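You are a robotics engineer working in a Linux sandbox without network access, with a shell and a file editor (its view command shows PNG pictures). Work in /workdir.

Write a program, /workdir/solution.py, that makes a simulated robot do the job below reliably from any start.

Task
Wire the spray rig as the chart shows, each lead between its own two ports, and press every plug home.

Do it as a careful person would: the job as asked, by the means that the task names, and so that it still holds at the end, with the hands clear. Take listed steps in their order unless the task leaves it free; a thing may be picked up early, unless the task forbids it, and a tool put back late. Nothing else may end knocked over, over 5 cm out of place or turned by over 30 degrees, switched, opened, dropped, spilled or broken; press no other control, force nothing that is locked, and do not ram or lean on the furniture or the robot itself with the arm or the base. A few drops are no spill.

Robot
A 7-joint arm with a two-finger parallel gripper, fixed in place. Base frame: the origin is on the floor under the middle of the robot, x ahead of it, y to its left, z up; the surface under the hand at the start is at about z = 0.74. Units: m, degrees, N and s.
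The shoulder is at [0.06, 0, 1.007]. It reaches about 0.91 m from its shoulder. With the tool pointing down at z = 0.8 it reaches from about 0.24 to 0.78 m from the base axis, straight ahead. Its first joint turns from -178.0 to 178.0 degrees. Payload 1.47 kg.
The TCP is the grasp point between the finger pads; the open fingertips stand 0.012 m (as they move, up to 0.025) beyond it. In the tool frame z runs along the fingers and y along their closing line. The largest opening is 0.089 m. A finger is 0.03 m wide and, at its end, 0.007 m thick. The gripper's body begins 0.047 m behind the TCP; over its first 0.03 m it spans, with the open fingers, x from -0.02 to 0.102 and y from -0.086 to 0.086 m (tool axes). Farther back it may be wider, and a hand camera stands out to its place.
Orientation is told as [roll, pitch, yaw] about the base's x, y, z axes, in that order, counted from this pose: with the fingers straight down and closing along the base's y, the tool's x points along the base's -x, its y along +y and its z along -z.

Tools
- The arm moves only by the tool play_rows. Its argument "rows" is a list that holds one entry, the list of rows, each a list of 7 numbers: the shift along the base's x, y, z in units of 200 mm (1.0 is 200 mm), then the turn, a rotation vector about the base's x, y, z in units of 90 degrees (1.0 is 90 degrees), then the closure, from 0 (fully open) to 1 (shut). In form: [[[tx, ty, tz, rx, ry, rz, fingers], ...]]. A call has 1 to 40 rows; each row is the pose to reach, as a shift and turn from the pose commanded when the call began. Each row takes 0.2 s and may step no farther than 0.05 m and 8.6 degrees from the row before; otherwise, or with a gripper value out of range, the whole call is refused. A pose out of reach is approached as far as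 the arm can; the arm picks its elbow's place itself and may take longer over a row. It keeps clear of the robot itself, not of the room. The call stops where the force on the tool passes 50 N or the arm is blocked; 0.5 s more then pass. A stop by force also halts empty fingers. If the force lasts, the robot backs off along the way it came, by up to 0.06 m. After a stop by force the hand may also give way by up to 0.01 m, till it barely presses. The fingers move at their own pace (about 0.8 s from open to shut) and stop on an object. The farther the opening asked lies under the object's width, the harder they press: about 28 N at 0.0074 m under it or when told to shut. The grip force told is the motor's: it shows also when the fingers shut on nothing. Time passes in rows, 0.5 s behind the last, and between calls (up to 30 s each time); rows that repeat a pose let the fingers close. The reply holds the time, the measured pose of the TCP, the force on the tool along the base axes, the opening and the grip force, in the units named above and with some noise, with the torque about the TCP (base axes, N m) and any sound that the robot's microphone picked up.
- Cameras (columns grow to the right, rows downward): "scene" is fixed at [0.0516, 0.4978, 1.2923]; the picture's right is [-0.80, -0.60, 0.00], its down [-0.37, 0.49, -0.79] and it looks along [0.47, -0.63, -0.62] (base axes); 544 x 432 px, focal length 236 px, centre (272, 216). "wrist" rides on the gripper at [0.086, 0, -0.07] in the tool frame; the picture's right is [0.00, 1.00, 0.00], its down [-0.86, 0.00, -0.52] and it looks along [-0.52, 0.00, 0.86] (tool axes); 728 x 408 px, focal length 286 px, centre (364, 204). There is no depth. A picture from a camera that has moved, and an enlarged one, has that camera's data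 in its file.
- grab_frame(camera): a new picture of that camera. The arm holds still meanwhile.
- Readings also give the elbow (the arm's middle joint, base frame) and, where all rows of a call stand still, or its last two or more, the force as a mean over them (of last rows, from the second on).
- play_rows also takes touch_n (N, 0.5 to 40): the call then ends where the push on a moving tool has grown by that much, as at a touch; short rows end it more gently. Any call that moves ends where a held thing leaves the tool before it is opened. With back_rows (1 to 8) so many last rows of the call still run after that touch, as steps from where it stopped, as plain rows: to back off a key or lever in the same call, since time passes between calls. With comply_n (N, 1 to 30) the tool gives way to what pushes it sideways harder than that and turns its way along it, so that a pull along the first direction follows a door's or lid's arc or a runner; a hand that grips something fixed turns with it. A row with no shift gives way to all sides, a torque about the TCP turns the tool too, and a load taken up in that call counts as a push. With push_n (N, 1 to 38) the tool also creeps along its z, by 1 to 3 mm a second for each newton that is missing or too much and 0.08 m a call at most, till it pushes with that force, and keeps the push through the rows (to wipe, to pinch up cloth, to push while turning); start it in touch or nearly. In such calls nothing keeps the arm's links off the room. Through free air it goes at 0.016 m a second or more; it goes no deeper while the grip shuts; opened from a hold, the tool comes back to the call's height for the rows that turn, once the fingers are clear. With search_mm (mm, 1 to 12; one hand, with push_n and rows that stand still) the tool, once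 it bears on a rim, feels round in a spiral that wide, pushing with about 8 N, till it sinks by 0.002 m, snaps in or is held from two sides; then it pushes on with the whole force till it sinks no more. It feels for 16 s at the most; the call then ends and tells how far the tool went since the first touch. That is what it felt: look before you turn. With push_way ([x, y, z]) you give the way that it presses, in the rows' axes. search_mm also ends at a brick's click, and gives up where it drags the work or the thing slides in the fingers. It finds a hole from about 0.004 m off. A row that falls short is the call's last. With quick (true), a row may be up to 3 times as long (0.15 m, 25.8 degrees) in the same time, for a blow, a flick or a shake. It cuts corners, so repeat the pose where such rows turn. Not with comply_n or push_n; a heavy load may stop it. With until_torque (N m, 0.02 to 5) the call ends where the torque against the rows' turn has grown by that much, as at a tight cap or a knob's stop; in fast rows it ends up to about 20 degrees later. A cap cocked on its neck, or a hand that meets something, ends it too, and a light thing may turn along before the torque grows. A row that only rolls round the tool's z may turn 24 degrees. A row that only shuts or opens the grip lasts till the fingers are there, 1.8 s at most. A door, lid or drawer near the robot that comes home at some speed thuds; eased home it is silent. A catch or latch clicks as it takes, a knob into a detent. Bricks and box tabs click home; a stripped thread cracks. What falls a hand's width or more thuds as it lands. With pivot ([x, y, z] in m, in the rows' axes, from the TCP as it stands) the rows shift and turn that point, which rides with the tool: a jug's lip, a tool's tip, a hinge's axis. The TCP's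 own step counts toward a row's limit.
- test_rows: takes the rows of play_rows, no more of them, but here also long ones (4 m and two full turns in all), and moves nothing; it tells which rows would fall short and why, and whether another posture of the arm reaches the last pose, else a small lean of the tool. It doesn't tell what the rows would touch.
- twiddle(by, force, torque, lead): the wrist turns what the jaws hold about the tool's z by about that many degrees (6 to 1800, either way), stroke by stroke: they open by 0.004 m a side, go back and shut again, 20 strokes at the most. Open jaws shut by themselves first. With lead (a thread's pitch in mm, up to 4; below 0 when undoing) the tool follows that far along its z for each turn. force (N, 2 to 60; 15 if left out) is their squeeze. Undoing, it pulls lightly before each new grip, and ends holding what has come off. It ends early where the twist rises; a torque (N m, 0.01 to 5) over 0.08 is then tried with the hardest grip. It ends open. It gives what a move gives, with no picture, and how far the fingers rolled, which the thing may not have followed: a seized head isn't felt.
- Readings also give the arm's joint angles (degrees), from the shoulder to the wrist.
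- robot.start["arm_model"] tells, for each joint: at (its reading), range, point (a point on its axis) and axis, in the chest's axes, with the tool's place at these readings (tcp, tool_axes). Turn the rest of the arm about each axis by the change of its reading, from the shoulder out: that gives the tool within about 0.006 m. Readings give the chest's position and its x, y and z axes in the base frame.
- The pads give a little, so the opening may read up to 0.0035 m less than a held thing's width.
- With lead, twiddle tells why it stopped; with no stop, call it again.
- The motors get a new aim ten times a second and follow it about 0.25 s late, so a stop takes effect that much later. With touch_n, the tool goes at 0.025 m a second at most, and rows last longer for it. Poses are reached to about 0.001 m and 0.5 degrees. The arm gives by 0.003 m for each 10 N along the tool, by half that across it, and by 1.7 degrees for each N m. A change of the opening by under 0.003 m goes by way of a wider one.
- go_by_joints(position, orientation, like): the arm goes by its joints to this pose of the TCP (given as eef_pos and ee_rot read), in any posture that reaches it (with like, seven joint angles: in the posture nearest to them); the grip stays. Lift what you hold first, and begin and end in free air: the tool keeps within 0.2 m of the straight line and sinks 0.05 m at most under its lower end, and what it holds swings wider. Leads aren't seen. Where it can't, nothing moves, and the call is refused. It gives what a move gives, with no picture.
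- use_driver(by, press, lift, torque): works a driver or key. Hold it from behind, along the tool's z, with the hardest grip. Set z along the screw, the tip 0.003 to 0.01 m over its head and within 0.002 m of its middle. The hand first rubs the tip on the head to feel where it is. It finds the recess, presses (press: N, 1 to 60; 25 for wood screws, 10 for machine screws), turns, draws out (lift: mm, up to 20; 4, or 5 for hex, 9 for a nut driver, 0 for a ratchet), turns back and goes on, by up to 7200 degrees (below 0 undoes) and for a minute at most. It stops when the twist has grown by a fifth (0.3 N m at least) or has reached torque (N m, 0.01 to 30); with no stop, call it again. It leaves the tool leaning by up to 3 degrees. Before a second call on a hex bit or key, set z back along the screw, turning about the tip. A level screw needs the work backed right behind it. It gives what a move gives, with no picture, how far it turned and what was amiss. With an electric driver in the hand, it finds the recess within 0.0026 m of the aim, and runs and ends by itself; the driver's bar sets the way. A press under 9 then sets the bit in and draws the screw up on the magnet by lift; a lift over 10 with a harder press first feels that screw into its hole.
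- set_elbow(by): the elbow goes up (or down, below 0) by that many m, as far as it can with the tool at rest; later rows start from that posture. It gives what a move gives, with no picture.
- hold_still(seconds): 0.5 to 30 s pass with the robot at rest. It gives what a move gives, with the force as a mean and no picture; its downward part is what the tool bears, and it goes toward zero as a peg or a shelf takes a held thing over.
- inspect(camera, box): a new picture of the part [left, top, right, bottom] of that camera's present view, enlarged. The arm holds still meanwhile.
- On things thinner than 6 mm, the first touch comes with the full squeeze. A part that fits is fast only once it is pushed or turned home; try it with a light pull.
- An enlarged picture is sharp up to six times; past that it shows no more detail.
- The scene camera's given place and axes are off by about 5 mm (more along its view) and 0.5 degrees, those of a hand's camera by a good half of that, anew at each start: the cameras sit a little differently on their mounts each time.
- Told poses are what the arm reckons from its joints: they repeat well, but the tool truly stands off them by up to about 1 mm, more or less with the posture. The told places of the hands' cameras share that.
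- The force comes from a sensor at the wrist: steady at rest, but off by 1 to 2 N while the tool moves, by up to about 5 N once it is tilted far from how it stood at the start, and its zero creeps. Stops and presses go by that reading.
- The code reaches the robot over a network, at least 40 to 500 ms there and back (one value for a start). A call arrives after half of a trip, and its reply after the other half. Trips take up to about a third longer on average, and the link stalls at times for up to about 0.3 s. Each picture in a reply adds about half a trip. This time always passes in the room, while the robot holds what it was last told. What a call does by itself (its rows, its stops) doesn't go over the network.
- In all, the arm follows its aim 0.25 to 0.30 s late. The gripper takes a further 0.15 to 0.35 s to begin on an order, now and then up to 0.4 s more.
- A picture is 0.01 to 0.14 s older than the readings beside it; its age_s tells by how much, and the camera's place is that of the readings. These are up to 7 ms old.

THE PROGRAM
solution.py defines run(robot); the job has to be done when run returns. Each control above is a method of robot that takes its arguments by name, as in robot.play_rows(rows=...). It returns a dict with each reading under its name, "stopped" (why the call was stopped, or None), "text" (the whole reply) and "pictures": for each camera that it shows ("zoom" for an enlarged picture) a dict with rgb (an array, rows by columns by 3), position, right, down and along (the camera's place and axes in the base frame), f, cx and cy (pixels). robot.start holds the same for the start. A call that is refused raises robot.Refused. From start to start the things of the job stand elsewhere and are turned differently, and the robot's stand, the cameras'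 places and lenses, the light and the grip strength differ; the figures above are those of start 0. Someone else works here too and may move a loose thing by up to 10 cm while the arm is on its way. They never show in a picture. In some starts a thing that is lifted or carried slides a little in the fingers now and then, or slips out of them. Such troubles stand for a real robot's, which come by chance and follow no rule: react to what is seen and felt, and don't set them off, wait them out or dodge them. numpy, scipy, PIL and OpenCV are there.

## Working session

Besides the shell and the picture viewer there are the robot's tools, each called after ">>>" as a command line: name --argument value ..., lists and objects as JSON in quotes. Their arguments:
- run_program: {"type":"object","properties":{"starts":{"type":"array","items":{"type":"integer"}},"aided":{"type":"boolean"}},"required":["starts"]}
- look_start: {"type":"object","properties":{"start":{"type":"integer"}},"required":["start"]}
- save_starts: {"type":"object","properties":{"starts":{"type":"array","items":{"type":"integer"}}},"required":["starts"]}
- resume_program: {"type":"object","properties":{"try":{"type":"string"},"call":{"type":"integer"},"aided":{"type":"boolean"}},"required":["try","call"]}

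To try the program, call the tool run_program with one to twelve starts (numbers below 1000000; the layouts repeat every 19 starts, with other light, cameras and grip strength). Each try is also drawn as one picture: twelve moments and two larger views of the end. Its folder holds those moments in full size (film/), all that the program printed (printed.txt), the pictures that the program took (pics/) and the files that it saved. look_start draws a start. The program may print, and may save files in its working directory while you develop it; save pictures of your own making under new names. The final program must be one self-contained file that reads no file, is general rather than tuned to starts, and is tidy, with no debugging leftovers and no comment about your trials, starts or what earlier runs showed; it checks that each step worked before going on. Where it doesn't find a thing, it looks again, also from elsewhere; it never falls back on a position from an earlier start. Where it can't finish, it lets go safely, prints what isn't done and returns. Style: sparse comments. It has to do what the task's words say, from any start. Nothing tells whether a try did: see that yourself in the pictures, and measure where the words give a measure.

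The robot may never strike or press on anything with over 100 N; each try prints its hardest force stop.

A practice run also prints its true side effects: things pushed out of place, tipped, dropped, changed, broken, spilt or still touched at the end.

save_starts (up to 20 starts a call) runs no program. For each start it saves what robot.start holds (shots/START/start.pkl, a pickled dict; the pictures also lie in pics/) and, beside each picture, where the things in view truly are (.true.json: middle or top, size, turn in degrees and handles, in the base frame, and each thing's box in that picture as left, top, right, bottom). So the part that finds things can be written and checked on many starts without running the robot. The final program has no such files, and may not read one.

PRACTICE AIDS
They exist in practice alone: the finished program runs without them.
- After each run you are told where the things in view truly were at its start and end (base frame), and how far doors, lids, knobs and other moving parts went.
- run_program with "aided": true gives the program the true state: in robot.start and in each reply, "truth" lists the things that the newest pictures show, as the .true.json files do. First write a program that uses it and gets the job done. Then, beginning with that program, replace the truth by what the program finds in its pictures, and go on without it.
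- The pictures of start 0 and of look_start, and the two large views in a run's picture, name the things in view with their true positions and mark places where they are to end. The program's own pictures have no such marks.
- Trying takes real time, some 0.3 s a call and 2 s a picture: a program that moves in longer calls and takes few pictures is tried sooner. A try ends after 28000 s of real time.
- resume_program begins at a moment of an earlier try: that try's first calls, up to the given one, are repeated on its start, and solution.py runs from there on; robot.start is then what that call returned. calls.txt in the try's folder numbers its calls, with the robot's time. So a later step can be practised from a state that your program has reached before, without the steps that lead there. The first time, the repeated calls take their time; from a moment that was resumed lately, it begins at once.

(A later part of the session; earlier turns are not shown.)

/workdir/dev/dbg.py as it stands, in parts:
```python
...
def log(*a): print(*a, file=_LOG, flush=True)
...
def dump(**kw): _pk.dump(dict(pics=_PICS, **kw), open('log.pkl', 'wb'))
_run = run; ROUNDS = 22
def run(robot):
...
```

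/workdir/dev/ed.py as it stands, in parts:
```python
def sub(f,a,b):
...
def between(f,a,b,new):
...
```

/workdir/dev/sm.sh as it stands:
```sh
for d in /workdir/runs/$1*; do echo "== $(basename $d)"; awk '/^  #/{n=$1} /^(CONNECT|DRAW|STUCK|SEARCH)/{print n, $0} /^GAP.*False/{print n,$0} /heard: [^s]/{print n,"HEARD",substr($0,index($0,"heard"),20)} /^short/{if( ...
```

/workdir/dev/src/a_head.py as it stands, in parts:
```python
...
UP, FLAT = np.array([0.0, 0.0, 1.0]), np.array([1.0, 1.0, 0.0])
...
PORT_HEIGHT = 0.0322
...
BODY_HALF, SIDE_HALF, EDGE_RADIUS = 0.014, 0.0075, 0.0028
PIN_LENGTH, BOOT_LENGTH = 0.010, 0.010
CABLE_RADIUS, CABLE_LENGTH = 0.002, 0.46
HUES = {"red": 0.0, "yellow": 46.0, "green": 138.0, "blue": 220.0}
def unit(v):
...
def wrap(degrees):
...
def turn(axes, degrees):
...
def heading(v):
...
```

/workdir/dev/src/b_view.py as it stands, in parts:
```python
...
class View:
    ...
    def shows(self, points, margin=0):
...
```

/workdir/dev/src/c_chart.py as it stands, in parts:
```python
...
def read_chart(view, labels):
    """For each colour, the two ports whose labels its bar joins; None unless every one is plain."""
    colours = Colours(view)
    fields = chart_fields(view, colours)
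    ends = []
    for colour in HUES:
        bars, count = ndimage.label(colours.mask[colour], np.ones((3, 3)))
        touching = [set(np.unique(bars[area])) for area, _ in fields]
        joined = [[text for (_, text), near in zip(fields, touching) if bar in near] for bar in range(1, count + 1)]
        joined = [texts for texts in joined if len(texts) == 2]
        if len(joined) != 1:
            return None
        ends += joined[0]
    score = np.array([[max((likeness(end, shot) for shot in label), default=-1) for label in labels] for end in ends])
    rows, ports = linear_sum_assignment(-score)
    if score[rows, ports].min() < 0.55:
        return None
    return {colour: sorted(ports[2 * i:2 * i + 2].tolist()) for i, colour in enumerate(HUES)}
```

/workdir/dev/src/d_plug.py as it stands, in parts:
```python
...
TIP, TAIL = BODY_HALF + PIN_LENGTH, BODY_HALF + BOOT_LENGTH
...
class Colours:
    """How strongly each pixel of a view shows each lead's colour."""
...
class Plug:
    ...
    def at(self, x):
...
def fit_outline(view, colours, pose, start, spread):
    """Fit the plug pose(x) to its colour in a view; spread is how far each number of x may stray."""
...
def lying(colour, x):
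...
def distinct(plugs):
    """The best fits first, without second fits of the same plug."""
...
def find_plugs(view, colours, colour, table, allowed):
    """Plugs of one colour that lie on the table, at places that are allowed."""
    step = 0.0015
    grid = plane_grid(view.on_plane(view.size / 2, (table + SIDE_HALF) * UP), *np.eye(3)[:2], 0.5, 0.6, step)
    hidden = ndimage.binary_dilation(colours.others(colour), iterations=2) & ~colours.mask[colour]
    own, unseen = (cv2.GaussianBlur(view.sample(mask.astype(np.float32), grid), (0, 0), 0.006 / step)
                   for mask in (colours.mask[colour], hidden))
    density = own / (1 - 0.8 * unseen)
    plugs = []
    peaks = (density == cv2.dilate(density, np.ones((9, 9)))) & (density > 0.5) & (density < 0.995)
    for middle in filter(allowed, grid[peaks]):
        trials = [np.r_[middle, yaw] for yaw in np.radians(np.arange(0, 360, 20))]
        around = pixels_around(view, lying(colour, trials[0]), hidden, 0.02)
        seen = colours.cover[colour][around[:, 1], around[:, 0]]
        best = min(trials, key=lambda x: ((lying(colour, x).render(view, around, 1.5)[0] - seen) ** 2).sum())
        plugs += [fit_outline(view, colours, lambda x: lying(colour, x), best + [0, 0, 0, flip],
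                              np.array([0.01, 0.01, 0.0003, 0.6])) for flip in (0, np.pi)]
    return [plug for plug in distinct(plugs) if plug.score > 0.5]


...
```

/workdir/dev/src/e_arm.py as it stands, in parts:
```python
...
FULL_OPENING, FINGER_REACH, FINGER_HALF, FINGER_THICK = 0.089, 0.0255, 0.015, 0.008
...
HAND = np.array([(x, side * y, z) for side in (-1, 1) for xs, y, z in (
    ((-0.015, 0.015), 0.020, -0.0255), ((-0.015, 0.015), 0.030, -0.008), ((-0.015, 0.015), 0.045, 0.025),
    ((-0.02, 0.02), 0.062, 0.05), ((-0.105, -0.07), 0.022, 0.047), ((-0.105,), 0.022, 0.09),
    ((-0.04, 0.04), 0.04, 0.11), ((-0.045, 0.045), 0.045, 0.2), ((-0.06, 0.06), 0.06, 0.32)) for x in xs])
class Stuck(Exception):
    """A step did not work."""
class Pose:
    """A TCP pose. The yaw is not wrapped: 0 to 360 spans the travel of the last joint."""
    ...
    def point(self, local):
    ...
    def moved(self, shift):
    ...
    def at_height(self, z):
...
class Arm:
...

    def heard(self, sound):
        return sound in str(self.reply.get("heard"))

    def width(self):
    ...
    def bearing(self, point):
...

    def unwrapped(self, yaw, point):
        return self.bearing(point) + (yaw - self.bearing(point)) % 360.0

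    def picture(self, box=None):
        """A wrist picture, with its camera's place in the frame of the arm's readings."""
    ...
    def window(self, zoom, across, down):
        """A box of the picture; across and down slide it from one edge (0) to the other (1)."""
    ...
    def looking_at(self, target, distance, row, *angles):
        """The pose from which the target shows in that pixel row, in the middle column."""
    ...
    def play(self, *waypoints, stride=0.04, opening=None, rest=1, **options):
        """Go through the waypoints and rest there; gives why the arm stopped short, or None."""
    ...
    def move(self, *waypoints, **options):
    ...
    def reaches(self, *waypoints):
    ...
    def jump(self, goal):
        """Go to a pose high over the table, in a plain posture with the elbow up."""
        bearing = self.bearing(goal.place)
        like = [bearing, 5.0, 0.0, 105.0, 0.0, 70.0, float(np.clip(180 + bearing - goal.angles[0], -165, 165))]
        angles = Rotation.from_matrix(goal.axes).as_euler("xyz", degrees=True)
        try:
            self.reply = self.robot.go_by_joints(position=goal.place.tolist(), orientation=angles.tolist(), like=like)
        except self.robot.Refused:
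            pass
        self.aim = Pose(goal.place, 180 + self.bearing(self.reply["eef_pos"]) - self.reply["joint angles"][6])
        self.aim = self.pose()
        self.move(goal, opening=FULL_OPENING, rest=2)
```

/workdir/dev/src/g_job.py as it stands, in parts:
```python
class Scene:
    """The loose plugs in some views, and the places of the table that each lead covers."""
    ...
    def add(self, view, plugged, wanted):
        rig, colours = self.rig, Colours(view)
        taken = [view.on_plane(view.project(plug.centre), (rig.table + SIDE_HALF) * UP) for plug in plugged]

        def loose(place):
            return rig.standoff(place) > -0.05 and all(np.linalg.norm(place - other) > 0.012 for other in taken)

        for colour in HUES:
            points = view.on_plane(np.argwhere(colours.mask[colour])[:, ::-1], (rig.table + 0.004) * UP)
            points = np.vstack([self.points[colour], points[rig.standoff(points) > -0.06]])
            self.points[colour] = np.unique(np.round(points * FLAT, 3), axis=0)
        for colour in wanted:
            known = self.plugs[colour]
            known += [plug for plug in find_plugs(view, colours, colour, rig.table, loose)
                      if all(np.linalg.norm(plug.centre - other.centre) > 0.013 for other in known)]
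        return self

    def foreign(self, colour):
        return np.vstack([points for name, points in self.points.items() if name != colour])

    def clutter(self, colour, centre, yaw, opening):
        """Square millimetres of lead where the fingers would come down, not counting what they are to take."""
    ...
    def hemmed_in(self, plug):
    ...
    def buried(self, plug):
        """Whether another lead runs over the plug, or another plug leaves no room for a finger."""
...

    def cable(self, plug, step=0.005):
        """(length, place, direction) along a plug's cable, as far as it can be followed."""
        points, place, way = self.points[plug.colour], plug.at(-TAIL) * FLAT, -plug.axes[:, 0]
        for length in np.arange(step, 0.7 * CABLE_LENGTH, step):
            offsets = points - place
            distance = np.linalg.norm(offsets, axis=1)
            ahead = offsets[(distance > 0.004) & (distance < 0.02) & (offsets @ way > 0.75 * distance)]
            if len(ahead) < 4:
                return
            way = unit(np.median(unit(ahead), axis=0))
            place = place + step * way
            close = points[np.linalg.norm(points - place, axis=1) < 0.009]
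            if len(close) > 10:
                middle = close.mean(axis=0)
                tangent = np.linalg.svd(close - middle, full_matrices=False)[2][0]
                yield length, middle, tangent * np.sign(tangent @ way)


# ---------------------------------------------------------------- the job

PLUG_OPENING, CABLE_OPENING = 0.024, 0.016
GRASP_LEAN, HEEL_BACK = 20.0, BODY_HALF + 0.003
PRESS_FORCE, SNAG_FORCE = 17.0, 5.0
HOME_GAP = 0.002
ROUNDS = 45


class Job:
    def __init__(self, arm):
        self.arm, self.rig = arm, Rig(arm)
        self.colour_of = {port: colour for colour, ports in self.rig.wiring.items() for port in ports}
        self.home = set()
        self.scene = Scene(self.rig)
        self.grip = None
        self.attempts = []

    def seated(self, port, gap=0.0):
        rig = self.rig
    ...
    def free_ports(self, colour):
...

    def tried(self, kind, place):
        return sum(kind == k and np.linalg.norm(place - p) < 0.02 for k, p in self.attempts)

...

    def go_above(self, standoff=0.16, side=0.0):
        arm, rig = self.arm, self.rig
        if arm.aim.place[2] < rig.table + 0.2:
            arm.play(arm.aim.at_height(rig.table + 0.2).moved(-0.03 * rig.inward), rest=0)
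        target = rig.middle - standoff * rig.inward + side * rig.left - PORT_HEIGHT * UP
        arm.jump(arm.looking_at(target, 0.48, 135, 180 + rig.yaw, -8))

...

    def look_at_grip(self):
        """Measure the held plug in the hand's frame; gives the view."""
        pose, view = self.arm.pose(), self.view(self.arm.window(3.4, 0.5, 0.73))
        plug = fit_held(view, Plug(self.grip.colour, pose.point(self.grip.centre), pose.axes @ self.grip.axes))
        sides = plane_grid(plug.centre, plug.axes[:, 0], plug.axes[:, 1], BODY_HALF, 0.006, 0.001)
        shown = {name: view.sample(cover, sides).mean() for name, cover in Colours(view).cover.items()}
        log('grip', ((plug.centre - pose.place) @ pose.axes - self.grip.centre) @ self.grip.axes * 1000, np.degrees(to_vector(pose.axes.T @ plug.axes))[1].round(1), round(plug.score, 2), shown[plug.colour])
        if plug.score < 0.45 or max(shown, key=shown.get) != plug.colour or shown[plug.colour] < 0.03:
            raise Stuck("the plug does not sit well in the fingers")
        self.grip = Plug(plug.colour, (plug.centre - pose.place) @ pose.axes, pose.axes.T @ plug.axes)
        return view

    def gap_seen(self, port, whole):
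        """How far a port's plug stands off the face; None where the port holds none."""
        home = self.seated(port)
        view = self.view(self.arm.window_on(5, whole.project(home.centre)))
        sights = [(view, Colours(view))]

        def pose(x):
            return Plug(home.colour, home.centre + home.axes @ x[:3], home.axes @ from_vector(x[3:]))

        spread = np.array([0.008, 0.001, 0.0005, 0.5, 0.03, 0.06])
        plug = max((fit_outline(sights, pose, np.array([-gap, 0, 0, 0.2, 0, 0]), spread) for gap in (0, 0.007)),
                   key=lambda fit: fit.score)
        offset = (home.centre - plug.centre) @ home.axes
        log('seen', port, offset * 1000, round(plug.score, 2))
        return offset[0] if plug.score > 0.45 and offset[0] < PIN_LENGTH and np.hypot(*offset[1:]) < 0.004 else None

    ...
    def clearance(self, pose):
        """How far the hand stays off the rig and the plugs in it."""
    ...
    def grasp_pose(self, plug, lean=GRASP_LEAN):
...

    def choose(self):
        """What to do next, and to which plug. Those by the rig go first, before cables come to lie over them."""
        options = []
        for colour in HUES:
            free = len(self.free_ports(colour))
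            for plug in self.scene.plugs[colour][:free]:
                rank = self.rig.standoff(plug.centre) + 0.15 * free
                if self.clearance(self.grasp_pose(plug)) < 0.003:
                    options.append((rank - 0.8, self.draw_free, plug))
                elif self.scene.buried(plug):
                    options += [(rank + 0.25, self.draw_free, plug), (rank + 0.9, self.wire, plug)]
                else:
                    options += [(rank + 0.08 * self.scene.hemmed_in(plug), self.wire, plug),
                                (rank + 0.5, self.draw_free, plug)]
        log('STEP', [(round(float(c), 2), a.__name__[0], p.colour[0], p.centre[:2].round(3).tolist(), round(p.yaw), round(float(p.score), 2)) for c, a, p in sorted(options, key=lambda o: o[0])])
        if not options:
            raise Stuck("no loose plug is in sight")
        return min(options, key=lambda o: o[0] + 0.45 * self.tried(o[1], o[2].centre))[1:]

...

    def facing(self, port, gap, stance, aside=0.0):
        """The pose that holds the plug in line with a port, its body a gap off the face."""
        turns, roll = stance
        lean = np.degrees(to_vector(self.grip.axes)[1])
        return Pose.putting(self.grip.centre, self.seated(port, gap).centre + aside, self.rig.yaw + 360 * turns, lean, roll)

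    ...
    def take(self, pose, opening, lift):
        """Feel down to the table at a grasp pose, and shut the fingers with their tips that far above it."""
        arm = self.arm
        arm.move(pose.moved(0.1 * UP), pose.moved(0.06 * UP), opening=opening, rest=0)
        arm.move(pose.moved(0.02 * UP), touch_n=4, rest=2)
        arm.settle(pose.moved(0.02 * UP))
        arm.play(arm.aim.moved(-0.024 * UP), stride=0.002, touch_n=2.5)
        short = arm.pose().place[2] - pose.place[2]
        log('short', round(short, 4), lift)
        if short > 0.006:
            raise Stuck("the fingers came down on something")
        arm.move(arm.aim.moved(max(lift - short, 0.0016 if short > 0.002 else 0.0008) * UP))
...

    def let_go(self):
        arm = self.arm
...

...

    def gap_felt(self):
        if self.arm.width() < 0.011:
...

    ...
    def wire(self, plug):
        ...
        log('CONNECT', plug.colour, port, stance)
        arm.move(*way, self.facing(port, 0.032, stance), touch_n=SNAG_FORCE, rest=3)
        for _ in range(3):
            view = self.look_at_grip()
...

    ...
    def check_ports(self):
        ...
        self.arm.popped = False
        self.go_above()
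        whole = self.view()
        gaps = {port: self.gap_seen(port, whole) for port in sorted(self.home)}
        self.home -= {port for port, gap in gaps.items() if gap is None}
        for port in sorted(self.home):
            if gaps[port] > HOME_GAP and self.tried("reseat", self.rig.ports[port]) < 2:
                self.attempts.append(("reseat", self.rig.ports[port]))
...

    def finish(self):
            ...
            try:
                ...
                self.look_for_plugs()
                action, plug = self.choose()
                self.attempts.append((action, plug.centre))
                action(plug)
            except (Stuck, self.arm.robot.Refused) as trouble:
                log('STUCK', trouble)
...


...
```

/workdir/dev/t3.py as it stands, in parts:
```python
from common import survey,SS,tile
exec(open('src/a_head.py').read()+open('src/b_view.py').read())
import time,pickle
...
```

View /workdir/dev/a.png

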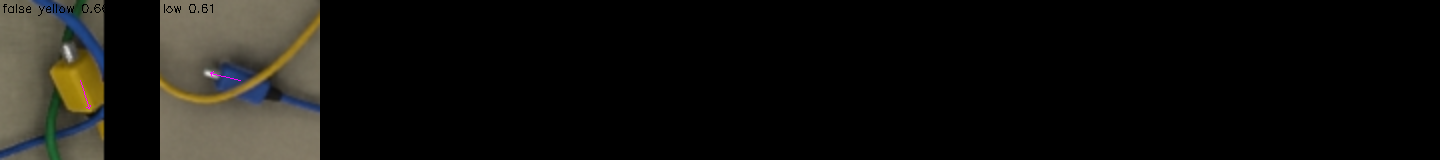

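```bash
cd /workdir/dev; python3 - <<'E'
from ed import *
G='src/g_job.py'
sub('src/a_head.py',"0.002, 0.46","0.002, 0.52")
sub('src/d_plug.py',"""    return [plug for plug in distinct(plugs) if plug.score > 0.5]""","""    for plug in plugs:
        plug.score *= 1.0 if view.shows(plug.at(np.array([[-TAIL - 0.01], [TIP + 0.01]]))).all() else 0.75
    return [plug for plug in distinct(plugs) if plug.score > 0.5]""")
between(G,"        for colour in wanted:","    def foreign(",'''        for colour in wanted:
            self.plugs[colour] = distinct(self.plugs[colour] + find_plugs(view, colours, colour, rig.table, loose))
        return self

''')
between(G,"    def cable(self","# ---------------------------------------------------------------- the job",'''    def cable(self, plug, step=0.005):
        """(length, place, direction) along a plug's cable, as far as it can be followed."""
        points, place, way = self.points[plug.colour], plug.at(-TAIL) * FLAT, -plug.axes[:, 0]
        trace = []
        for length in np.arange(step, CABLE_LENGTH + 0.1, step):
            offsets = points - place
            distance = np.linalg.norm(offsets, axis=1)
            for reach, cosine in ((0.02, 0.75), (0.04, 0.9), (0.02, 0.3 if length > 0.02 else -0.3)):
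                ahead = offsets[(distance > 0.004) & (distance < reach) & (offsets @ way > cosine * distance)]
                if len(ahead) > 5:
                    break
            else:
                break
            way = unit(np.median(unit(ahead), axis=0) + 1e-6 * way)
            place = place + step * way
            close = points[np.linalg.norm(points - place, axis=1) < 0.009]
            if len(close) > 10:
                middle = close.mean(axis=0)
                tangent = np.linalg.svd(close - middle, full_matrices=False)[2][0]
                trace.append((length, middle, tangent if tangent @ way > 0 else -tangent))
        return trace

    def far_end(self, plug):
        """Where the other plug of a lead must be hidden: at the end of what shows of its cable."""
        return [lying(plug.colour, [*(place + (self.rig.table + SIDE_HALF) * UP), np.radians(heading(way))])
                for length, place, way in self.cable(plug)[-2:-1] if length > 0.2]


''')
sub(G,"PRESS_FORCE, SNAG_FORCE = 17.0, 5.0","PRESS_FORCE, SNAG_FORCE = 17.0, 3.5\nLOOP_REACH = 0.305")
sub(G,"        self.attempts = []\n","        self.attempts = []\n        self.idle_force = np.zeros(3)\n")
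between(G,"    def go_above(","    def look_at_grip(",'''    def go_above(self, standoff=0.16, side=0.0, distance=0.54, lean=-13.0):
        arm, rig = self.arm, self.rig
        if arm.aim.place[2] < rig.table + 0.2:
            arm.play(arm.aim.at_height(rig.table + 0.2), rest=0)
        target = rig.middle - standoff * rig.inward + side * rig.left - PORT_HEIGHT * UP
        arm.jump(arm.looking_at(target, distance, 135, 180 + rig.yaw, lean))

    def look_for_plugs(self):
        """Look down on the table, and from further places while no plug shows."""
        plugged = [self.seated(port) for port in self.home]
        wanted = [colour for colour in HUES if self.free_ports(colour)]
        for standoff, side in ((0.16, 0.0), (0.2, 0.2), (0.2, -0.2), (0.34, 0.0)):
            self.go_above(standoff, side)
            scene = self.scene = Scene(self.rig)
            for across in (0.05, 0.95):
                scene.add(self.view(self.arm.window(1.5, across, 0.0)), plugged, wanted)
            for colour in wanted:
                known = scene.plugs[colour] + [plug for plug in plugged if plug.colour == colour]
                if len(known) == 1:
                    scene.plugs[colour] += scene.far_end(known[0])
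                scene.plugs[colour] = scene.plugs[colour][:len(self.free_ports(colour))]
            if any(plug.score or self.tried(self.draw_free, plug.centre) < 2 for plug in self.loose()):
                return

    def close_look(self, place, yaw, wanted):
        self.arm.move(self.arm.looking_at(place, 0.26, 100, yaw), opening=PLUG_OPENING, rest=3)
        self.idle_force = self.arm.force()
        view = self.view(self.arm.window(2.25, 0.5, 0.04))
        return Scene(self.rig).add(view, [self.seated(port) for port in self.home], wanted)

''')
sub(G,"    def tried(self","""    def loose(self):
        return [plug for plugs in self.scene.plugs.values() for plug in plugs]

    def tried(self""")
sub('src/e_arm.py',"    def heard(self","""    def force(self):
        return np.array(self.reply.get("mean force", self.reply["wrist_force"]), float)

    def heard(self""")
sub(G,"""        if plug.score < 0.45 or max(shown, key=shown.get) != plug.colour or shown[plug.colour] < 0.03:""","""        if plug.score < 0.45 or shown.pop(plug.colour) < 0.03 or max(shown.values()) > 0.15:""")
sub(G,"plug.axes[:, 1], BODY_HALF, 0.006, 0.001)","plug.axes[:, 1], TIP - 0.003, 0.006, 0.001)")
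sub(G,"""        sights = [(view, Colours(view))]
""","""        colours = Colours(view)
""")
sub(G,"""fit_outline(sights, pose, np.array([-gap, 0, 0, 0.2, 0, 0]), spread)""","""fit_outline(view, colours, pose, [-gap, 0, 0, 0.2, 0, 0], spread)""")
between(G,"    def choose(self):","    def facing(",'''    def shadow(self, colour, point):
        """How deep a point lies in the ground over which a lead's loop will hang once it is wired."""
        left, right = self.rig.ports[self.rig.wiring[colour]] @ self.rig.left
        room = LOOP_REACH - self.rig.standoff(point)
        return min(room, (left - right) / 2 * room / LOOP_REACH + 0.055 - abs(point @ self.rig.left - (left + right) / 2))

    def walled_in(self, plug):
        return self.clearance(self.grasp_pose(plug)) < 0.003

    def hindered(self, plug):
        return not plug.score or self.walled_in(plug) or self.scene.buried(plug)

    def choose(self):
        """What to do next, and to which plug: leads by the rig go first, and no loop may come to lie on a plug."""
        options = []
        for plug in self.loose():
            lead = self.scene.plugs[plug.colour]
            rank = (min(self.rig.standoff(end.centre) for end in lead) + 0.1 * self.rig.standoff(plug.centre)
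                    + 0.3 * len(self.free_ports(plug.colour)))
            options.append((rank + (-0.5 if self.walled_in(plug) else 0.05 if self.hindered(plug) else 0.5),
                            self.draw_free, plug))
            if not self.walled_in(plug):
                rank += 0.7 * self.hindered(plug) + 0.1 * any(map(self.hindered, lead)) + 0.03 * self.scene.hemmed_in(plug)
                options.append((rank, self.wire, plug))
        log('STEP', [(round(float(c), 2), a.__name__[0], p.colour[0], p.centre[:2].round(3).tolist(), round(p.yaw), round(float(p.score), 2)) for c, a, p in sorted(options, key=lambda o: o[0])])
        if not options:
            raise Stuck("no loose plug is in sight")
        _, action, plug = min(options, key=lambda o: o[0] + 0.45 * self.tried(o[1], o[2].centre))
        in_the_way = [other for other in self.loose()
                      if other.colour != plug.colour and self.shadow(plug.colour, other.centre) > 0.01
                      and self.shifts[other.colour] < 3 and not self.hindered(other)
                      and not self.scene.hemmed_in(other) and not self.tried(self.shift, other.centre)]
        if action == self.wire and in_the_way:
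            return self.shift, max(in_the_way, key=lambda other: self.rig.standoff(other.centre))
        return action, plug

    def cable_hold(self, plug):
        """The nearest good place along a plug's cable for the hand to take it: (length, place, pose)."""
        holds = []
        for length, place, way in self.scene.cable(plug):
            cost = (length + 0.1 * self.tried("hold", place)
                    + 0.004 * self.scene.clutter(plug.colour, place, heading(way), CABLE_OPENING))
            for flip in (180, 0) if 0.022 < length < 0.7 * CABLE_LENGTH else ():
                pose = Pose(place + (self.rig.table + FINGER_REACH) * UP, self.arm.unwrapped(heading(way) + flip, place))
                if self.clearance(pose) > 0:
                    holds.append((cost + 1e-4 * abs(self.arm.twist(pose)), length, place, pose))
        if not holds:
            raise Stuck(f"the {plug.colour} lead cannot be taken hold of")
        return min(holds, key=lambda hold: hold[0])[1:]

    def carries(self, plug, pose, length, others):
        """(effort, hand pose, plug as left) for moves of a hand that holds a lead, length behind its plug."""
        anchors = [self.seated(port).at(-TAIL) for port in self.home if self.colour_of[port] == plug.colour]
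        rod, stiff = (plug.centre - pose.place) * FLAT, length < 0.09
        for direction in range(0, 360, 15):
            way, trailing, crossed = turn("z", direction)[:, 0], rod, 0
            for distance in np.arange(0.02, 0.33, 0.02) if stiff or way @ unit(rod) < 0.3 else ():
                place = pose.place + distance * way
                crossed += others.query(place * FLAT)[0] < 0.015
                trailing = unit(trailing - 0.02 * way) * min(np.linalg.norm(trailing - 0.02 * way), length + TAIL)
                if not 0.3 < np.hypot(*place[:2]) < 0.72 or place[0] < 0.25 or any(
                        np.linalg.norm(place - anchor) > CABLE_LENGTH - length - 0.08 for anchor in anchors):
                    continue
                for swing in (0, -40, 40, -90, 90) if stiff else (0,):
                    end = turn("z", swing) @ rod if stiff else trailing
                    left = lying(plug.colour, [*(place + end) * FLAT, np.radians(plug.yaw + heading(end) - heading(rod))])
                    yield (abs(distance - 0.05) + 0.0006 * abs(swing) + 0.01 * crossed,
                           Pose(place, *pose.angles + (swing, 0, 0)), left)

    def open_spot(self, plug, pose, length, loops=()):
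        """Where to take the hand so that the plug ends in the open, clear of wired loops and of those named."""
        arm, rig, scene = self.arm, self.rig, self.scene
        twins = [other for other in scene.plugs[plug.colour] if other is not self.target]
        twin_points = [[other.at(x) * FLAT for x in np.linspace(-TAIL, TIP, 7)]
                       + [place for _, place, _ in scene.cable(other)[:30]] for other in twins]
        others = cKDTree(np.vstack([scene.foreign(plug.colour), rig.ports * FLAT, *twin_points]))
        follows = bool(loops) and any(rig.standoff(other.centre) < rig.standoff(plug.centre) for other in twins)
        loops = [colour for colour in HUES if colour != plug.colour and (colour in loops or not self.free_ports(colour))]
        spots = []
        for effort, goal, left in self.carries(plug, pose, length, others):
            if abs(arm.twist(goal)) < 165 and self.clearance(goal) > 0.01:
                under = max([self.shadow(colour, left.centre + 0.045 * follows * rig.inward) for colour in loops] + [0])
                cramped = (max(0.045 - others.query(left.centre)[0], 0) + under
                           + 2 * max(0.035 - self.clearance(self.grasp_pose(left)), 0)
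                           + 0.01 * (abs(wrap(left.yaw - arm.bearing(left.centre))) < 25))
                spots.append((effort + 8 * cramped, goal))
        spots.sort(key=lambda spot: spot[0])
        return next((goal for _, goal in spots[:12] if arm.reaches(goal)), pose)

''')
sub('src/e_arm.py',"    def unwrapped(self","""    def twist(self, pose):
        \"\"\"Roughly the last joint's angle at a pose.\"\"\"
        return 180 + self.bearing(pose.place) - pose.angles[0]

    def unwrapped(self""")
sub('src/e_arm.py',"""        bearing = self.bearing(goal.place)
        like = [bearing, 5.0, 0.0, 105.0, 0.0, 70.0, float(np.clip(180 + bearing - goal.angles[0], -165, 165))]
""","""        like = [self.bearing(goal.place), 5.0, 0.0, 105.0, 0.0, 70.0, float(np.clip(self.twist(goal), -165, 165))]
""")
sub(G,"        self.grip = None\n        self.attempts = []\n","        self.target = self.grip = None\n        self.attempts = []\n        self.shifts = dict.fromkeys(HUES, 0)\n")
between(G,"    def let_go(self):","    def gap_felt(",'''    def gently(self, *waypoints, **options):
        """Move until something snags, and then give way to its pull; True where nothing did."""
        arm = self.arm
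        if not arm.play(*waypoints, touch_n=SNAG_FORCE, **options):
            return True
        log('SNAG', arm.force())
        for _ in range(5):
            pull = (arm.force() - self.idle_force) * FLAT
            if np.linalg.norm(pull) < 1.0 or self.clearance(arm.aim.moved(0.012 * unit(pull))) < 0:
                break
            arm.play(arm.aim.moved(0.012 * unit(pull)), touch_n=2 * SNAG_FORCE, rest=3)
        return False

    def let_go(self):
        arm = self.arm
        if arm.opening == 0:
            arm.play(opening=max(CABLE_OPENING, arm.width() + 0.009), rest=2)
        self.grip = None
        for _ in range(3):
            if arm.aim.place[2] > self.rig.table + 0.1 or self.gently(arm.aim.moved(0.06 * arm.aim.axes[:, 2]), rest=0):
                break

    def lower(self):
        """Bring the fingertips down to the table, or on to what lies there."""
        arm = self.arm
        drop = arm.aim.point(HAND)[:, 2].min() - self.rig.table - 0.002
        if drop > 0.003:
            arm.play(arm.aim.moved(-drop * UP), stride=0.004, touch_n=3)

    def put_down(self, loops=()):
        """Lay a held plug in the open, and leave whatever else the fingers have."""
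        arm, rig = self.arm, self.rig
        if self.grip and arm.width() > 0.002:
            if rig.standoff(arm.aim.place) < 0.05:
                arm.play(arm.aim.moved(-0.03 * rig.inward), stride=0.005)
            self.gently(Pose(arm.aim.place, *arm.aim.angles[:2]).at_height(rig.table + 0.075))
            held = Plug(self.grip.colour, arm.aim.place + 0.01 * arm.aim.axes[:, 0], arm.aim.axes)
            goal = self.open_spot(held, arm.aim, 0.0, loops)
            log('PUT', held.colour, arm.aim.place[:2], round(arm.aim.angles[0]), goal.place[:2], round(goal.angles[0]))
            self.gently(arm.aim.moved(0.4 * (goal.place - arm.aim.place)), goal)
            self.lower()
        self.let_go()

    def shift(self, plug):
        """Lay a plug beyond the reach of the other leads' loops."""
        self.shifts[plug.colour] += 1
        self.pick(plug)
        self.put_down(loops=HUES)

    def draw_free(self, plug):
        """Take a plug by its cable, slide it from under what lies on it and bring it out into the open."""
        arm = self.arm
        length, place, pose = self.cable_hold(plug)
        self.attempts.append(("hold", place))
        goal = self.open_spot(plug, pose, length)
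        log('DRAW', plug.colour, round(length, 3), place[:2], round(pose.angles[0]), goal.place[:2], round(goal.angles[0]))
        offsets = self.close_look(place + self.rig.table * UP, pose.angles[0], []).points[plug.colour] - place
        offsets = offsets[np.linalg.norm(offsets, axis=1) < 0.011]
        if len(offsets) < 20:
            raise Stuck("the cable is no longer where it was")
        self.take(pose.moved(np.median(offsets @ pose.axes[:, 1]) * pose.axes[:, 1]), CABLE_OPENING, 0.0)
        if not 0.001 < arm.width() < 0.006:
            raise Stuck("the fingers did not shut on the cable alone")
        back = arm.aim.moved(0.04 * unit((place - plug.centre) * FLAT) + 0.008 * UP)
        if not self.scene.buried(plug) or self.clearance(back) < 0:
            back = arm.aim
        lifted = back.moved(0.035 * UP)
        self.gently(back, lifted, lifted.moved(0.4 * (goal.place - back.place)), goal.moved(0.035 * UP))
        log('pic', self.arm.picture() is None)
        self.lower()
        self.let_go()

    def pick(self, plug):
        arm = self.arm
        scene = self.close_look(plug.centre, self.grasp_pose(plug).angles[0], [plug.colour])
        plug = next((p for p in scene.plugs[plug.colour] if np.linalg.norm(p.centre - plug.centre) < 0.015), None)
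        if plug is None or self.clearance(self.grasp_pose(plug)) < 0:
            raise Stuck("the plug no longer lies as it did")
        lean, lift = (GRASP_LEAN / 2, 2 * CABLE_RADIUS + 0.0005) if scene.hemmed_in(plug) else (GRASP_LEAN, 0.0)
        self.take(self.grasp_pose(plug, lean), PLUG_OPENING, lift)
        if abs(arm.width() - 2 * SIDE_HALF) > 0.002:
            raise Stuck("the fingers did not shut on the plug alone")
        pose = arm.pose()
        self.grip = Plug(plug.colour, (plug.centre - pose.place) @ pose.axes * (1, 0, 1), turn("y", lean))
        try:
            arm.move(arm.aim.moved(0.01 * UP), stride=0.005, rest=2)
            self.look_at_grip()
        except Stuck:
            self.grip = None
            self.lower()
            raise

''')
sub(G,"""        arm.move(*way, self.facing(port, 0.032, stance), touch_n=SNAG_FORCE, rest=3)
""","""        if not self.gently(*way, self.facing(port, 0.032, stance), rest=3):
            raise Stuck("the lead snagged or slipped on the way")
""")
sub(G,"""        self.go_above()
        whole = self.view()
        gaps = {port: self.gap_seen(port, whole) for port in sorted(self.home)}
        self.home -= {port for port, gap in gaps.items() if gap is None}
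""","""        self.go_above(distance=0.48, lean=-8.0)
        whole = self.view()
        gaps = {port: self.gap_seen(port, whole) for port in sorted(self.home)}
        self.home -= {port for port, gap in gaps.items() if gap is None}
        face_error = np.clip(np.median([gaps[port] for port in self.home] or [0]), -0.0015, 0.0015)
""")
sub(G,"if gaps[port] > HOME_GAP and","if gaps[port] - face_error > HOME_GAP and")
sub(G,"HOME_GAP = 0.002","HOME_GAP = 0.0012")
sub(G,"""                action, plug = self.choose()
                self.attempts.append((action, plug.centre))
                action(plug)
""","""                action, self.target = self.choose()
                self.attempts.append((action, self.target.centre))
                action(self.target)
""")
sub(G,"log('short', round(short, 4), lift)","log('short', round(short, 4), round(lift, 4))")
sub('dbg.py',"ROUNDS = 22","ROUNDS = 26")
E
sed -i 's/CONNECT|DRAW|STUCK|SEARCH/CONNECT|DRAW|STUCK|SEARCH|PUT|SNAG/' sm.sh; sh build.sh
```

```text
(no output)
```

>>> run_program --starts '[3,7,10,12,4,8,9,15]' --aided true

```text
start 3: the program ran to its end; ended at 612 s after 298 calls; force stops 0; side effects: none; picture: runs/010_start3/film.png
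truly, at the start (base frame, m): red lead middle [0.561, 0.066, 0.743]; red plug middle [0.58, -0.076, 0.747], turned 0.0 degrees; red plug middle [0.626, -0.062, 0.747], turned -11.0 degrees; blue lead middle [0.469, -0.378, 0.743]; blue plug middle [0.446, -0.237, 0.747], turned -170.0 degrees; blue plug middle [0.494, -0.237, 0.747], turned -173.0 degrees; yellow lead middle [0.451, 0.096, 0.743]; yellow plug middle [0.437, -0.046, 0.747], turned -22.0 degrees; yellow plug middle [0.485, -0.042, 0.747], turned 23.0 degrees; green lead middle [0.636, -0.454, 0.743]; green plug middle [0.614, -0.313, 0.747], turned -45.0 degrees; green plug middle [0.662, -0.314, 0.747], turned -22.0 degrees
truly, at the end (base frame, m): red lead middle [0.605, -0.065, 0.767]; red plug middle [0.666, -0.176, 0.772], turned 134.0 degrees; red plug middle [0.666, 0.11, 0.772], turned 154.0 degrees; blue lead middle [0.547, -0.137, 0.753]; blue plug middle [0.666, -0.01, 0.772], turned 76.0 degrees; blue plug middle [0.666, -0.224, 0.772], turned 79.0 degrees; yellow lead middle [0.563, -0.293, 0.759]; yellow plug middle [0.666, -0.39, 0.772], turned 90.0 degrees; yellow plug middle [0.666, -0.128, 0.772], turned 71.0 degrees; green lead middle [0.547, -0.378, 0.753]; green plug middle [0.666, -0.272, 0.772], turned 43.0 degrees; green plug middle [0.666, -0.51, 0.772], turned -91.0 degrees; wiring chart middle [0.884, -0.272, 0.918], turned -90.0 degrees
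All plugs are home.

start 7: the program ran to its end; ended at 903 s after 460 calls; force stops 0; side effects: none; picture: runs/010_start7/film.png
truly, at the start (base frame, m): red lead middle [0.625, 0.125, 0.744]; red plug middle [0.635, 0.013, 0.751], turned -8.0 degrees; red plug middle [0.7, 0.021, 0.753], turned -163.0 degrees; blue lead middle [0.521, -0.337, 0.743]; blue plug middle [0.471, -0.203, 0.747], turned 146.0 degrees; blue plug middle [0.518, -0.196, 0.747], turned 128.0 degrees; yellow lead middle [0.604, 0.017, 0.743]; yellow plug middle [0.56, -0.111, 0.747], turned 44.0 degrees; yellow plug middle [0.605, -0.129, 0.747], turned 32.0 degrees; green lead middle [0.582, -0.338, 0.744]; green plug middle [0.616, -0.198, 0.747], turned 73.0 degrees; green plug middle [0.657, -0.219, 0.747], turned -158.0 degrees
truly, at the end (base frame, m): red lead middle [0.57, 0.038, 0.752]; red plug middle [0.666, -0.076, 0.772], turned -1.0 degrees; red plug middle [0.666, 0.21, 0.772], turned 133.0 degrees; blue lead middle [0.535, -0.02, 0.753]; blue plug middle [0.666, 0.09, 0.772], turned -141.0 degrees; blue plug middle [0.666, -0.124, 0.772], turned -152.0 degrees; yellow lead middle [0.551, -0.193, 0.754]; yellow plug middle [0.666, -0.29, 0.772], turned 90.0 degrees; yellow plug middle [0.665, -0.029, 0.772], turned 164.0 degrees; green lead middle [0.548, -0.278, 0.753]; green plug middle [0.666, -0.172, 0.772], turned -36.0 degrees; green plug middle [0.666, -0.41, 0.772], turned -69.0 degrees; wiring chart middle [0.869, -0.155, 0.918], turned -91.0 degrees
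All plugs are home.

start 10: the program ran to its end; ended at 515 s after 240 calls; force stops 0; side effects: none; picture: runs/010_start10/film.png
truly, at the start (base frame, m): red lead middle [0.594, 0.125, 0.743]; red plug middle [0.595, -0.019, 0.747], turned -8.0 degrees; red plug middle [0.642, -0.01, 0.747], turned -18.0 degrees; blue lead middle [0.422, -0.305, 0.743]; blue plug middle [0.454, -0.164, 0.747], turned -144.0 degrees; blue plug middle [0.482, -0.18, 0.748], turned -107.0 degrees; yellow lead middle [0.477, 0.089, 0.743]; yellow plug middle [0.477, -0.054, 0.747], turned -16.0 degrees; yellow plug middle [0.524, -0.046, 0.747], turned 29.0 degrees; green lead middle [0.519, -0.235, 0.744]; green plug middle [0.579, -0.108, 0.747], turned -43.0 degrees; green plug middle [0.621, -0.131, 0.747], turned -2.0 degrees
truly, at the end (base frame, m): red lead middle [0.608, 0.095, 0.753]; red plug middle [0.716, -0.076, 0.772], turned 170.0 degrees; red plug middle [0.716, 0.21, 0.772], turned 19.0 degrees; blue lead middle [0.612, -0.074, 0.755]; blue plug middle [0.716, 0.09, 0.772], turned 113.0 degrees; blue plug middle [0.716, -0.124, 0.772], turned 138.0 degrees; yellow lead middle [0.597, -0.147, 0.755]; yellow plug middle [0.716, -0.29, 0.772], turned 88.0 degrees; yellow plug middle [0.716, -0.028, 0.772], turned 146.0 degrees; green lead middle [0.593, -0.266, 0.754]; green plug middle [0.716, -0.172, 0.772], turned -70.0 degrees; green plug middle [0.716, -0.41, 0.772], turned 65.0 degrees; wiring chart middle [0.92, -0.118, 0.918], turned -88.0 degrees
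All plugs are home.

start 12: the program ran to its end; ended at 560 s after 238 calls; force stops 0; side effects: none; picture: runs/010_start12/film.png
truly, at the start (base frame, m): red lead middle [0.518, 0.035, 0.747]; red plug middle [0.575, -0.094, 0.747], turned 148.0 degrees; red plug middle [0.615, -0.067, 0.747], turned -56.0 degrees; blue lead middle [0.369, -0.222, 0.743]; blue plug middle [0.403, -0.083, 0.747], turned 167.0 degrees; blue plug middle [0.447, -0.102, 0.747], turned 164.0 degrees; yellow lead middle [0.532, 0.146, 0.743]; yellow plug middle [0.486, 0.011, 0.747], turned 160.0 degrees; yellow plug middle [0.533, 0.004, 0.747], turned 79.0 degrees; green lead middle [0.577, -0.316, 0.743]; green plug middle [0.518, -0.186, 0.747], turned -29.0 degrees; green plug middle [0.565, -0.174, 0.747], turned -7.0 degrees
truly, at the end (base frame, m): red lead middle [0.542, 0.068, 0.755]; red plug middle [0.666, -0.076, 0.772], turned 107.0 degrees; red plug middle [0.666, 0.21, 0.772], turned -139.0 degrees; blue lead middle [0.538, -0.009, 0.753]; blue plug middle [0.666, 0.09, 0.772], turned 41.0 degrees; blue plug middle [0.666, -0.124, 0.772], turned -58.0 degrees; yellow lead middle [0.544, -0.159, 0.755]; yellow plug middle [0.666, -0.29, 0.772], turned 37.0 degrees; yellow plug middle [0.666, -0.028, 0.772], turned 138.0 degrees; green lead middle [0.594, -0.316, 0.76]; green plug middle [0.666, -0.172, 0.772], turned 127.0 degrees; green plug middle [0.666, -0.41, 0.772], turned 94.0 degrees; wiring chart middle [0.875, -0.09, 0.918], turned -88.0 degrees
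All plugs are home.

start 4: the program ran to its end; ended at 552 s after 267 calls; force stops 0; side effects: none; picture: runs/010_start4/film.png
truly, at the start (base frame, m): red lead middle [0.552, 0.073, 0.743]; red plug middle [0.547, -0.07, 0.747], turned -90.0 degrees; red plug middle [0.594, -0.06, 0.747], turned -95.0 degrees; blue lead middle [0.434, -0.23, 0.743]; blue plug middle [0.4, -0.092, 0.747], turned -166.0 degrees; blue plug middle [0.448, -0.088, 0.747], turned -169.0 degrees; yellow lead middle [0.541, 0.199, 0.743]; yellow plug middle [0.488, 0.067, 0.747], turned -38.0 degrees; yellow plug middle [0.535, 0.057, 0.747], turned 114.0 degrees; green lead middle [0.631, -0.313, 0.743]; green plug middle [0.591, -0.183, 0.747], turned 118.0 degrees; green plug middle [0.637, -0.167, 0.747], turned 92.0 degrees; wiring chart middle [0.867, -0.113, 0.918], turned -91.0 degrees
truly, at the end (base frame, m): red lead middle [0.568, 0.105, 0.755]; red plug middle [0.666, -0.076, 0.772], turned -97.0 degrees; red plug middle [0.666, 0.21, 0.772], turned -50.0 degrees; blue lead middle [0.536, -0.02, 0.752]; blue plug middle [0.666, 0.09, 0.772], turned -168.0 degrees; blue plug middle [0.666, -0.124, 0.772], turned 170.0 degrees; yellow lead middle [0.542, -0.156, 0.754]; yellow plug middle [0.666, -0.29, 0.772], turned 13.0 degrees; yellow plug middle [0.666, -0.028, 0.772], turned -114.0 degrees; green lead middle [0.539, -0.283, 0.752]; green plug middle [0.666, -0.172, 0.772], turned -66.0 degrees; green plug middle [0.666, -0.41, 0.772], turned -76.0 degrees; wiring chart middle [0.867, -0.113, 0.918], turned -91.0 degrees
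All plugs are home.

start 8: the program ran to its end; ended at 597 s after 276 calls; force stops 0; side effects: none; picture: runs/010_start8/film.png
truly, at the start (base frame, m): red lead middle [0.571, 0.025, 0.743]; red plug middle [0.51, -0.106, 0.747], turned 63.0 degrees; red plug middle [0.557, -0.113, 0.747], turned 74.0 degrees; blue lead middle [0.492, -0.433, 0.744]; blue plug middle [0.463, -0.293, 0.747], turned -96.0 degrees; blue plug middle [0.511, -0.293, 0.747], turned -109.0 degrees; yellow lead middle [0.447, 0.118, 0.743]; yellow plug middle [0.488, -0.019, 0.747], turned 0.0 degrees; yellow plug middle [0.531, 0.003, 0.747], turned -179.0 degrees; green lead middle [0.556, -0.401, 0.744]; green plug middle [0.554, -0.268, 0.747], turned -40.0 degrees; green plug middle [0.601, -0.258, 0.747], turned 86.0 degrees
truly, at the end (base frame, m): red lead middle [0.624, 0.092, 0.761]; red plug middle [0.666, -0.076, 0.772], turned -57.0 degrees; red plug middle [0.666, 0.21, 0.772], turned 15.0 degrees; blue lead middle [0.543, -0.048, 0.758]; blue plug middle [0.666, 0.09, 0.772], turned 121.0 degrees; blue plug middle [0.666, -0.124, 0.772], turned 94.0 degrees; yellow lead middle [0.559, -0.132, 0.758]; yellow plug middle [0.666, -0.29, 0.772], turned 88.0 degrees; yellow plug middle [0.666, -0.028, 0.772], turned -122.0 degrees; green lead middle [0.564, -0.249, 0.774]; green plug middle [0.666, -0.172, 0.772], turned -51.0 degrees; green plug middle [0.666, -0.41, 0.772], turned 80.0 degrees; wiring chart middle [0.876, -0.015, 0.918], turned -89.0 degrees
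All plugs are home.

start 9: the program ran to its end; ended at 709 s after 325 calls; force stops 0; side effects: none; picture: runs/010_start9/film.png
truly, at the start (base frame, m): red lead middle [0.566, 0.033, 0.743]; red plug middle [0.563, -0.114, 0.747], turned 99.0 degrees; red plug middle [0.608, -0.097, 0.747], turned 112.0 degrees; blue lead middle [0.392, -0.367, 0.743]; blue plug middle [0.449, -0.236, 0.747], turned 157.0 degrees; blue plug middle [0.489, -0.262, 0.747], turned 154.0 degrees; yellow lead middle [0.479, 0.152, 0.743]; yellow plug middle [0.477, 0.009, 0.747], turned -18.0 degrees; yellow plug middle [0.524, 0.017, 0.747], turned 28.0 degrees; green lead middle [0.597, -0.305, 0.743]; green plug middle [0.618, -0.164, 0.747], turned -62.0 degrees; green plug middle [0.664, -0.179, 0.747], turned -40.0 degrees
truly, at the end (base frame, m): red lead middle [0.567, -0.055, 0.763]; red plug middle [0.666, -0.176, 0.772], turned -158.0 degrees; red plug middle [0.666, 0.11, 0.772], turned 96.0 degrees; blue lead middle [0.535, -0.119, 0.755]; blue plug middle [0.666, -0.01, 0.772], turned 29.0 degrees; blue plug middle [0.666, -0.224, 0.772], turned -5.0 degrees; yellow lead middle [0.578, -0.202, 0.768]; yellow plug middle [0.666, -0.39, 0.772], turned 90.0 degrees; yellow plug middle [0.666, -0.128, 0.772], turned 158.0 degrees; green lead middle [0.557, -0.394, 0.753]; green plug middle [0.666, -0.51, 0.772], turned -89.0 degrees; green plug middle [0.666, -0.272, 0.772], turned -31.0 degrees; wiring chart middle [0.883, -0.261, 0.918], turned -91.0 degrees
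All plugs are home.

start 15: the program ran to its end; ended at 646 s after 319 calls; force stops 0; side effects: none; picture: runs/010_start15/film.png
truly, at the start (base frame, m): red lead middle [0.657, 0.009, 0.743]; red plug middle [0.624, -0.11, 0.747], turned 7.0 degrees; red plug middle [0.66, -0.139, 0.747], turned 120.0 degrees; blue lead middle [0.557, -0.329, 0.743]; blue plug middle [0.481, -0.208, 0.747], turned -148.0 degrees; blue plug middle [0.526, -0.189, 0.747], turned -150.0 degrees; yellow lead middle [0.53, 0.05, 0.743]; yellow plug middle [0.509, -0.091, 0.747], turned -25.0 degrees; yellow plug middle [0.557, -0.09, 0.747], turned 20.0 degrees; green lead middle [0.646, -0.447, 0.743]; green plug middle [0.609, -0.32, 0.747], turned -86.0 degrees; green plug middle [0.654, -0.302, 0.747], turned -59.0 degrees
truly, at the end (base frame, m): red lead middle [0.657, 0.009, 0.743]; red plug middle [0.624, -0.11, 0.747], turned 7.0 degrees; red plug middle [0.66, -0.139, 0.747], turned 120.0 degrees; blue lead middle [0.562, -0.067, 0.754]; blue plug middle [0.666, 0.04, 0.772], turned 119.0 degrees; blue plug middle [0.666, -0.174, 0.772], turned 168.0 degrees; yellow lead middle [0.542, -0.207, 0.753]; yellow plug middle [0.666, -0.34, 0.772], turned 90.0 degrees; yellow plug middle [0.666, -0.078, 0.772], turned -98.0 degrees; green lead middle [0.525, -0.302, 0.747]; green plug middle [0.666, -0.222, 0.772], turned -58.0 degrees; green plug middle [0.649, -0.422, 0.747], turned 156.0 degrees; wiring chart middle [0.87, -0.111, 0.918], turned -90.0 degrees
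Not done: 2 red plug(s), 1 green plug(s)
```

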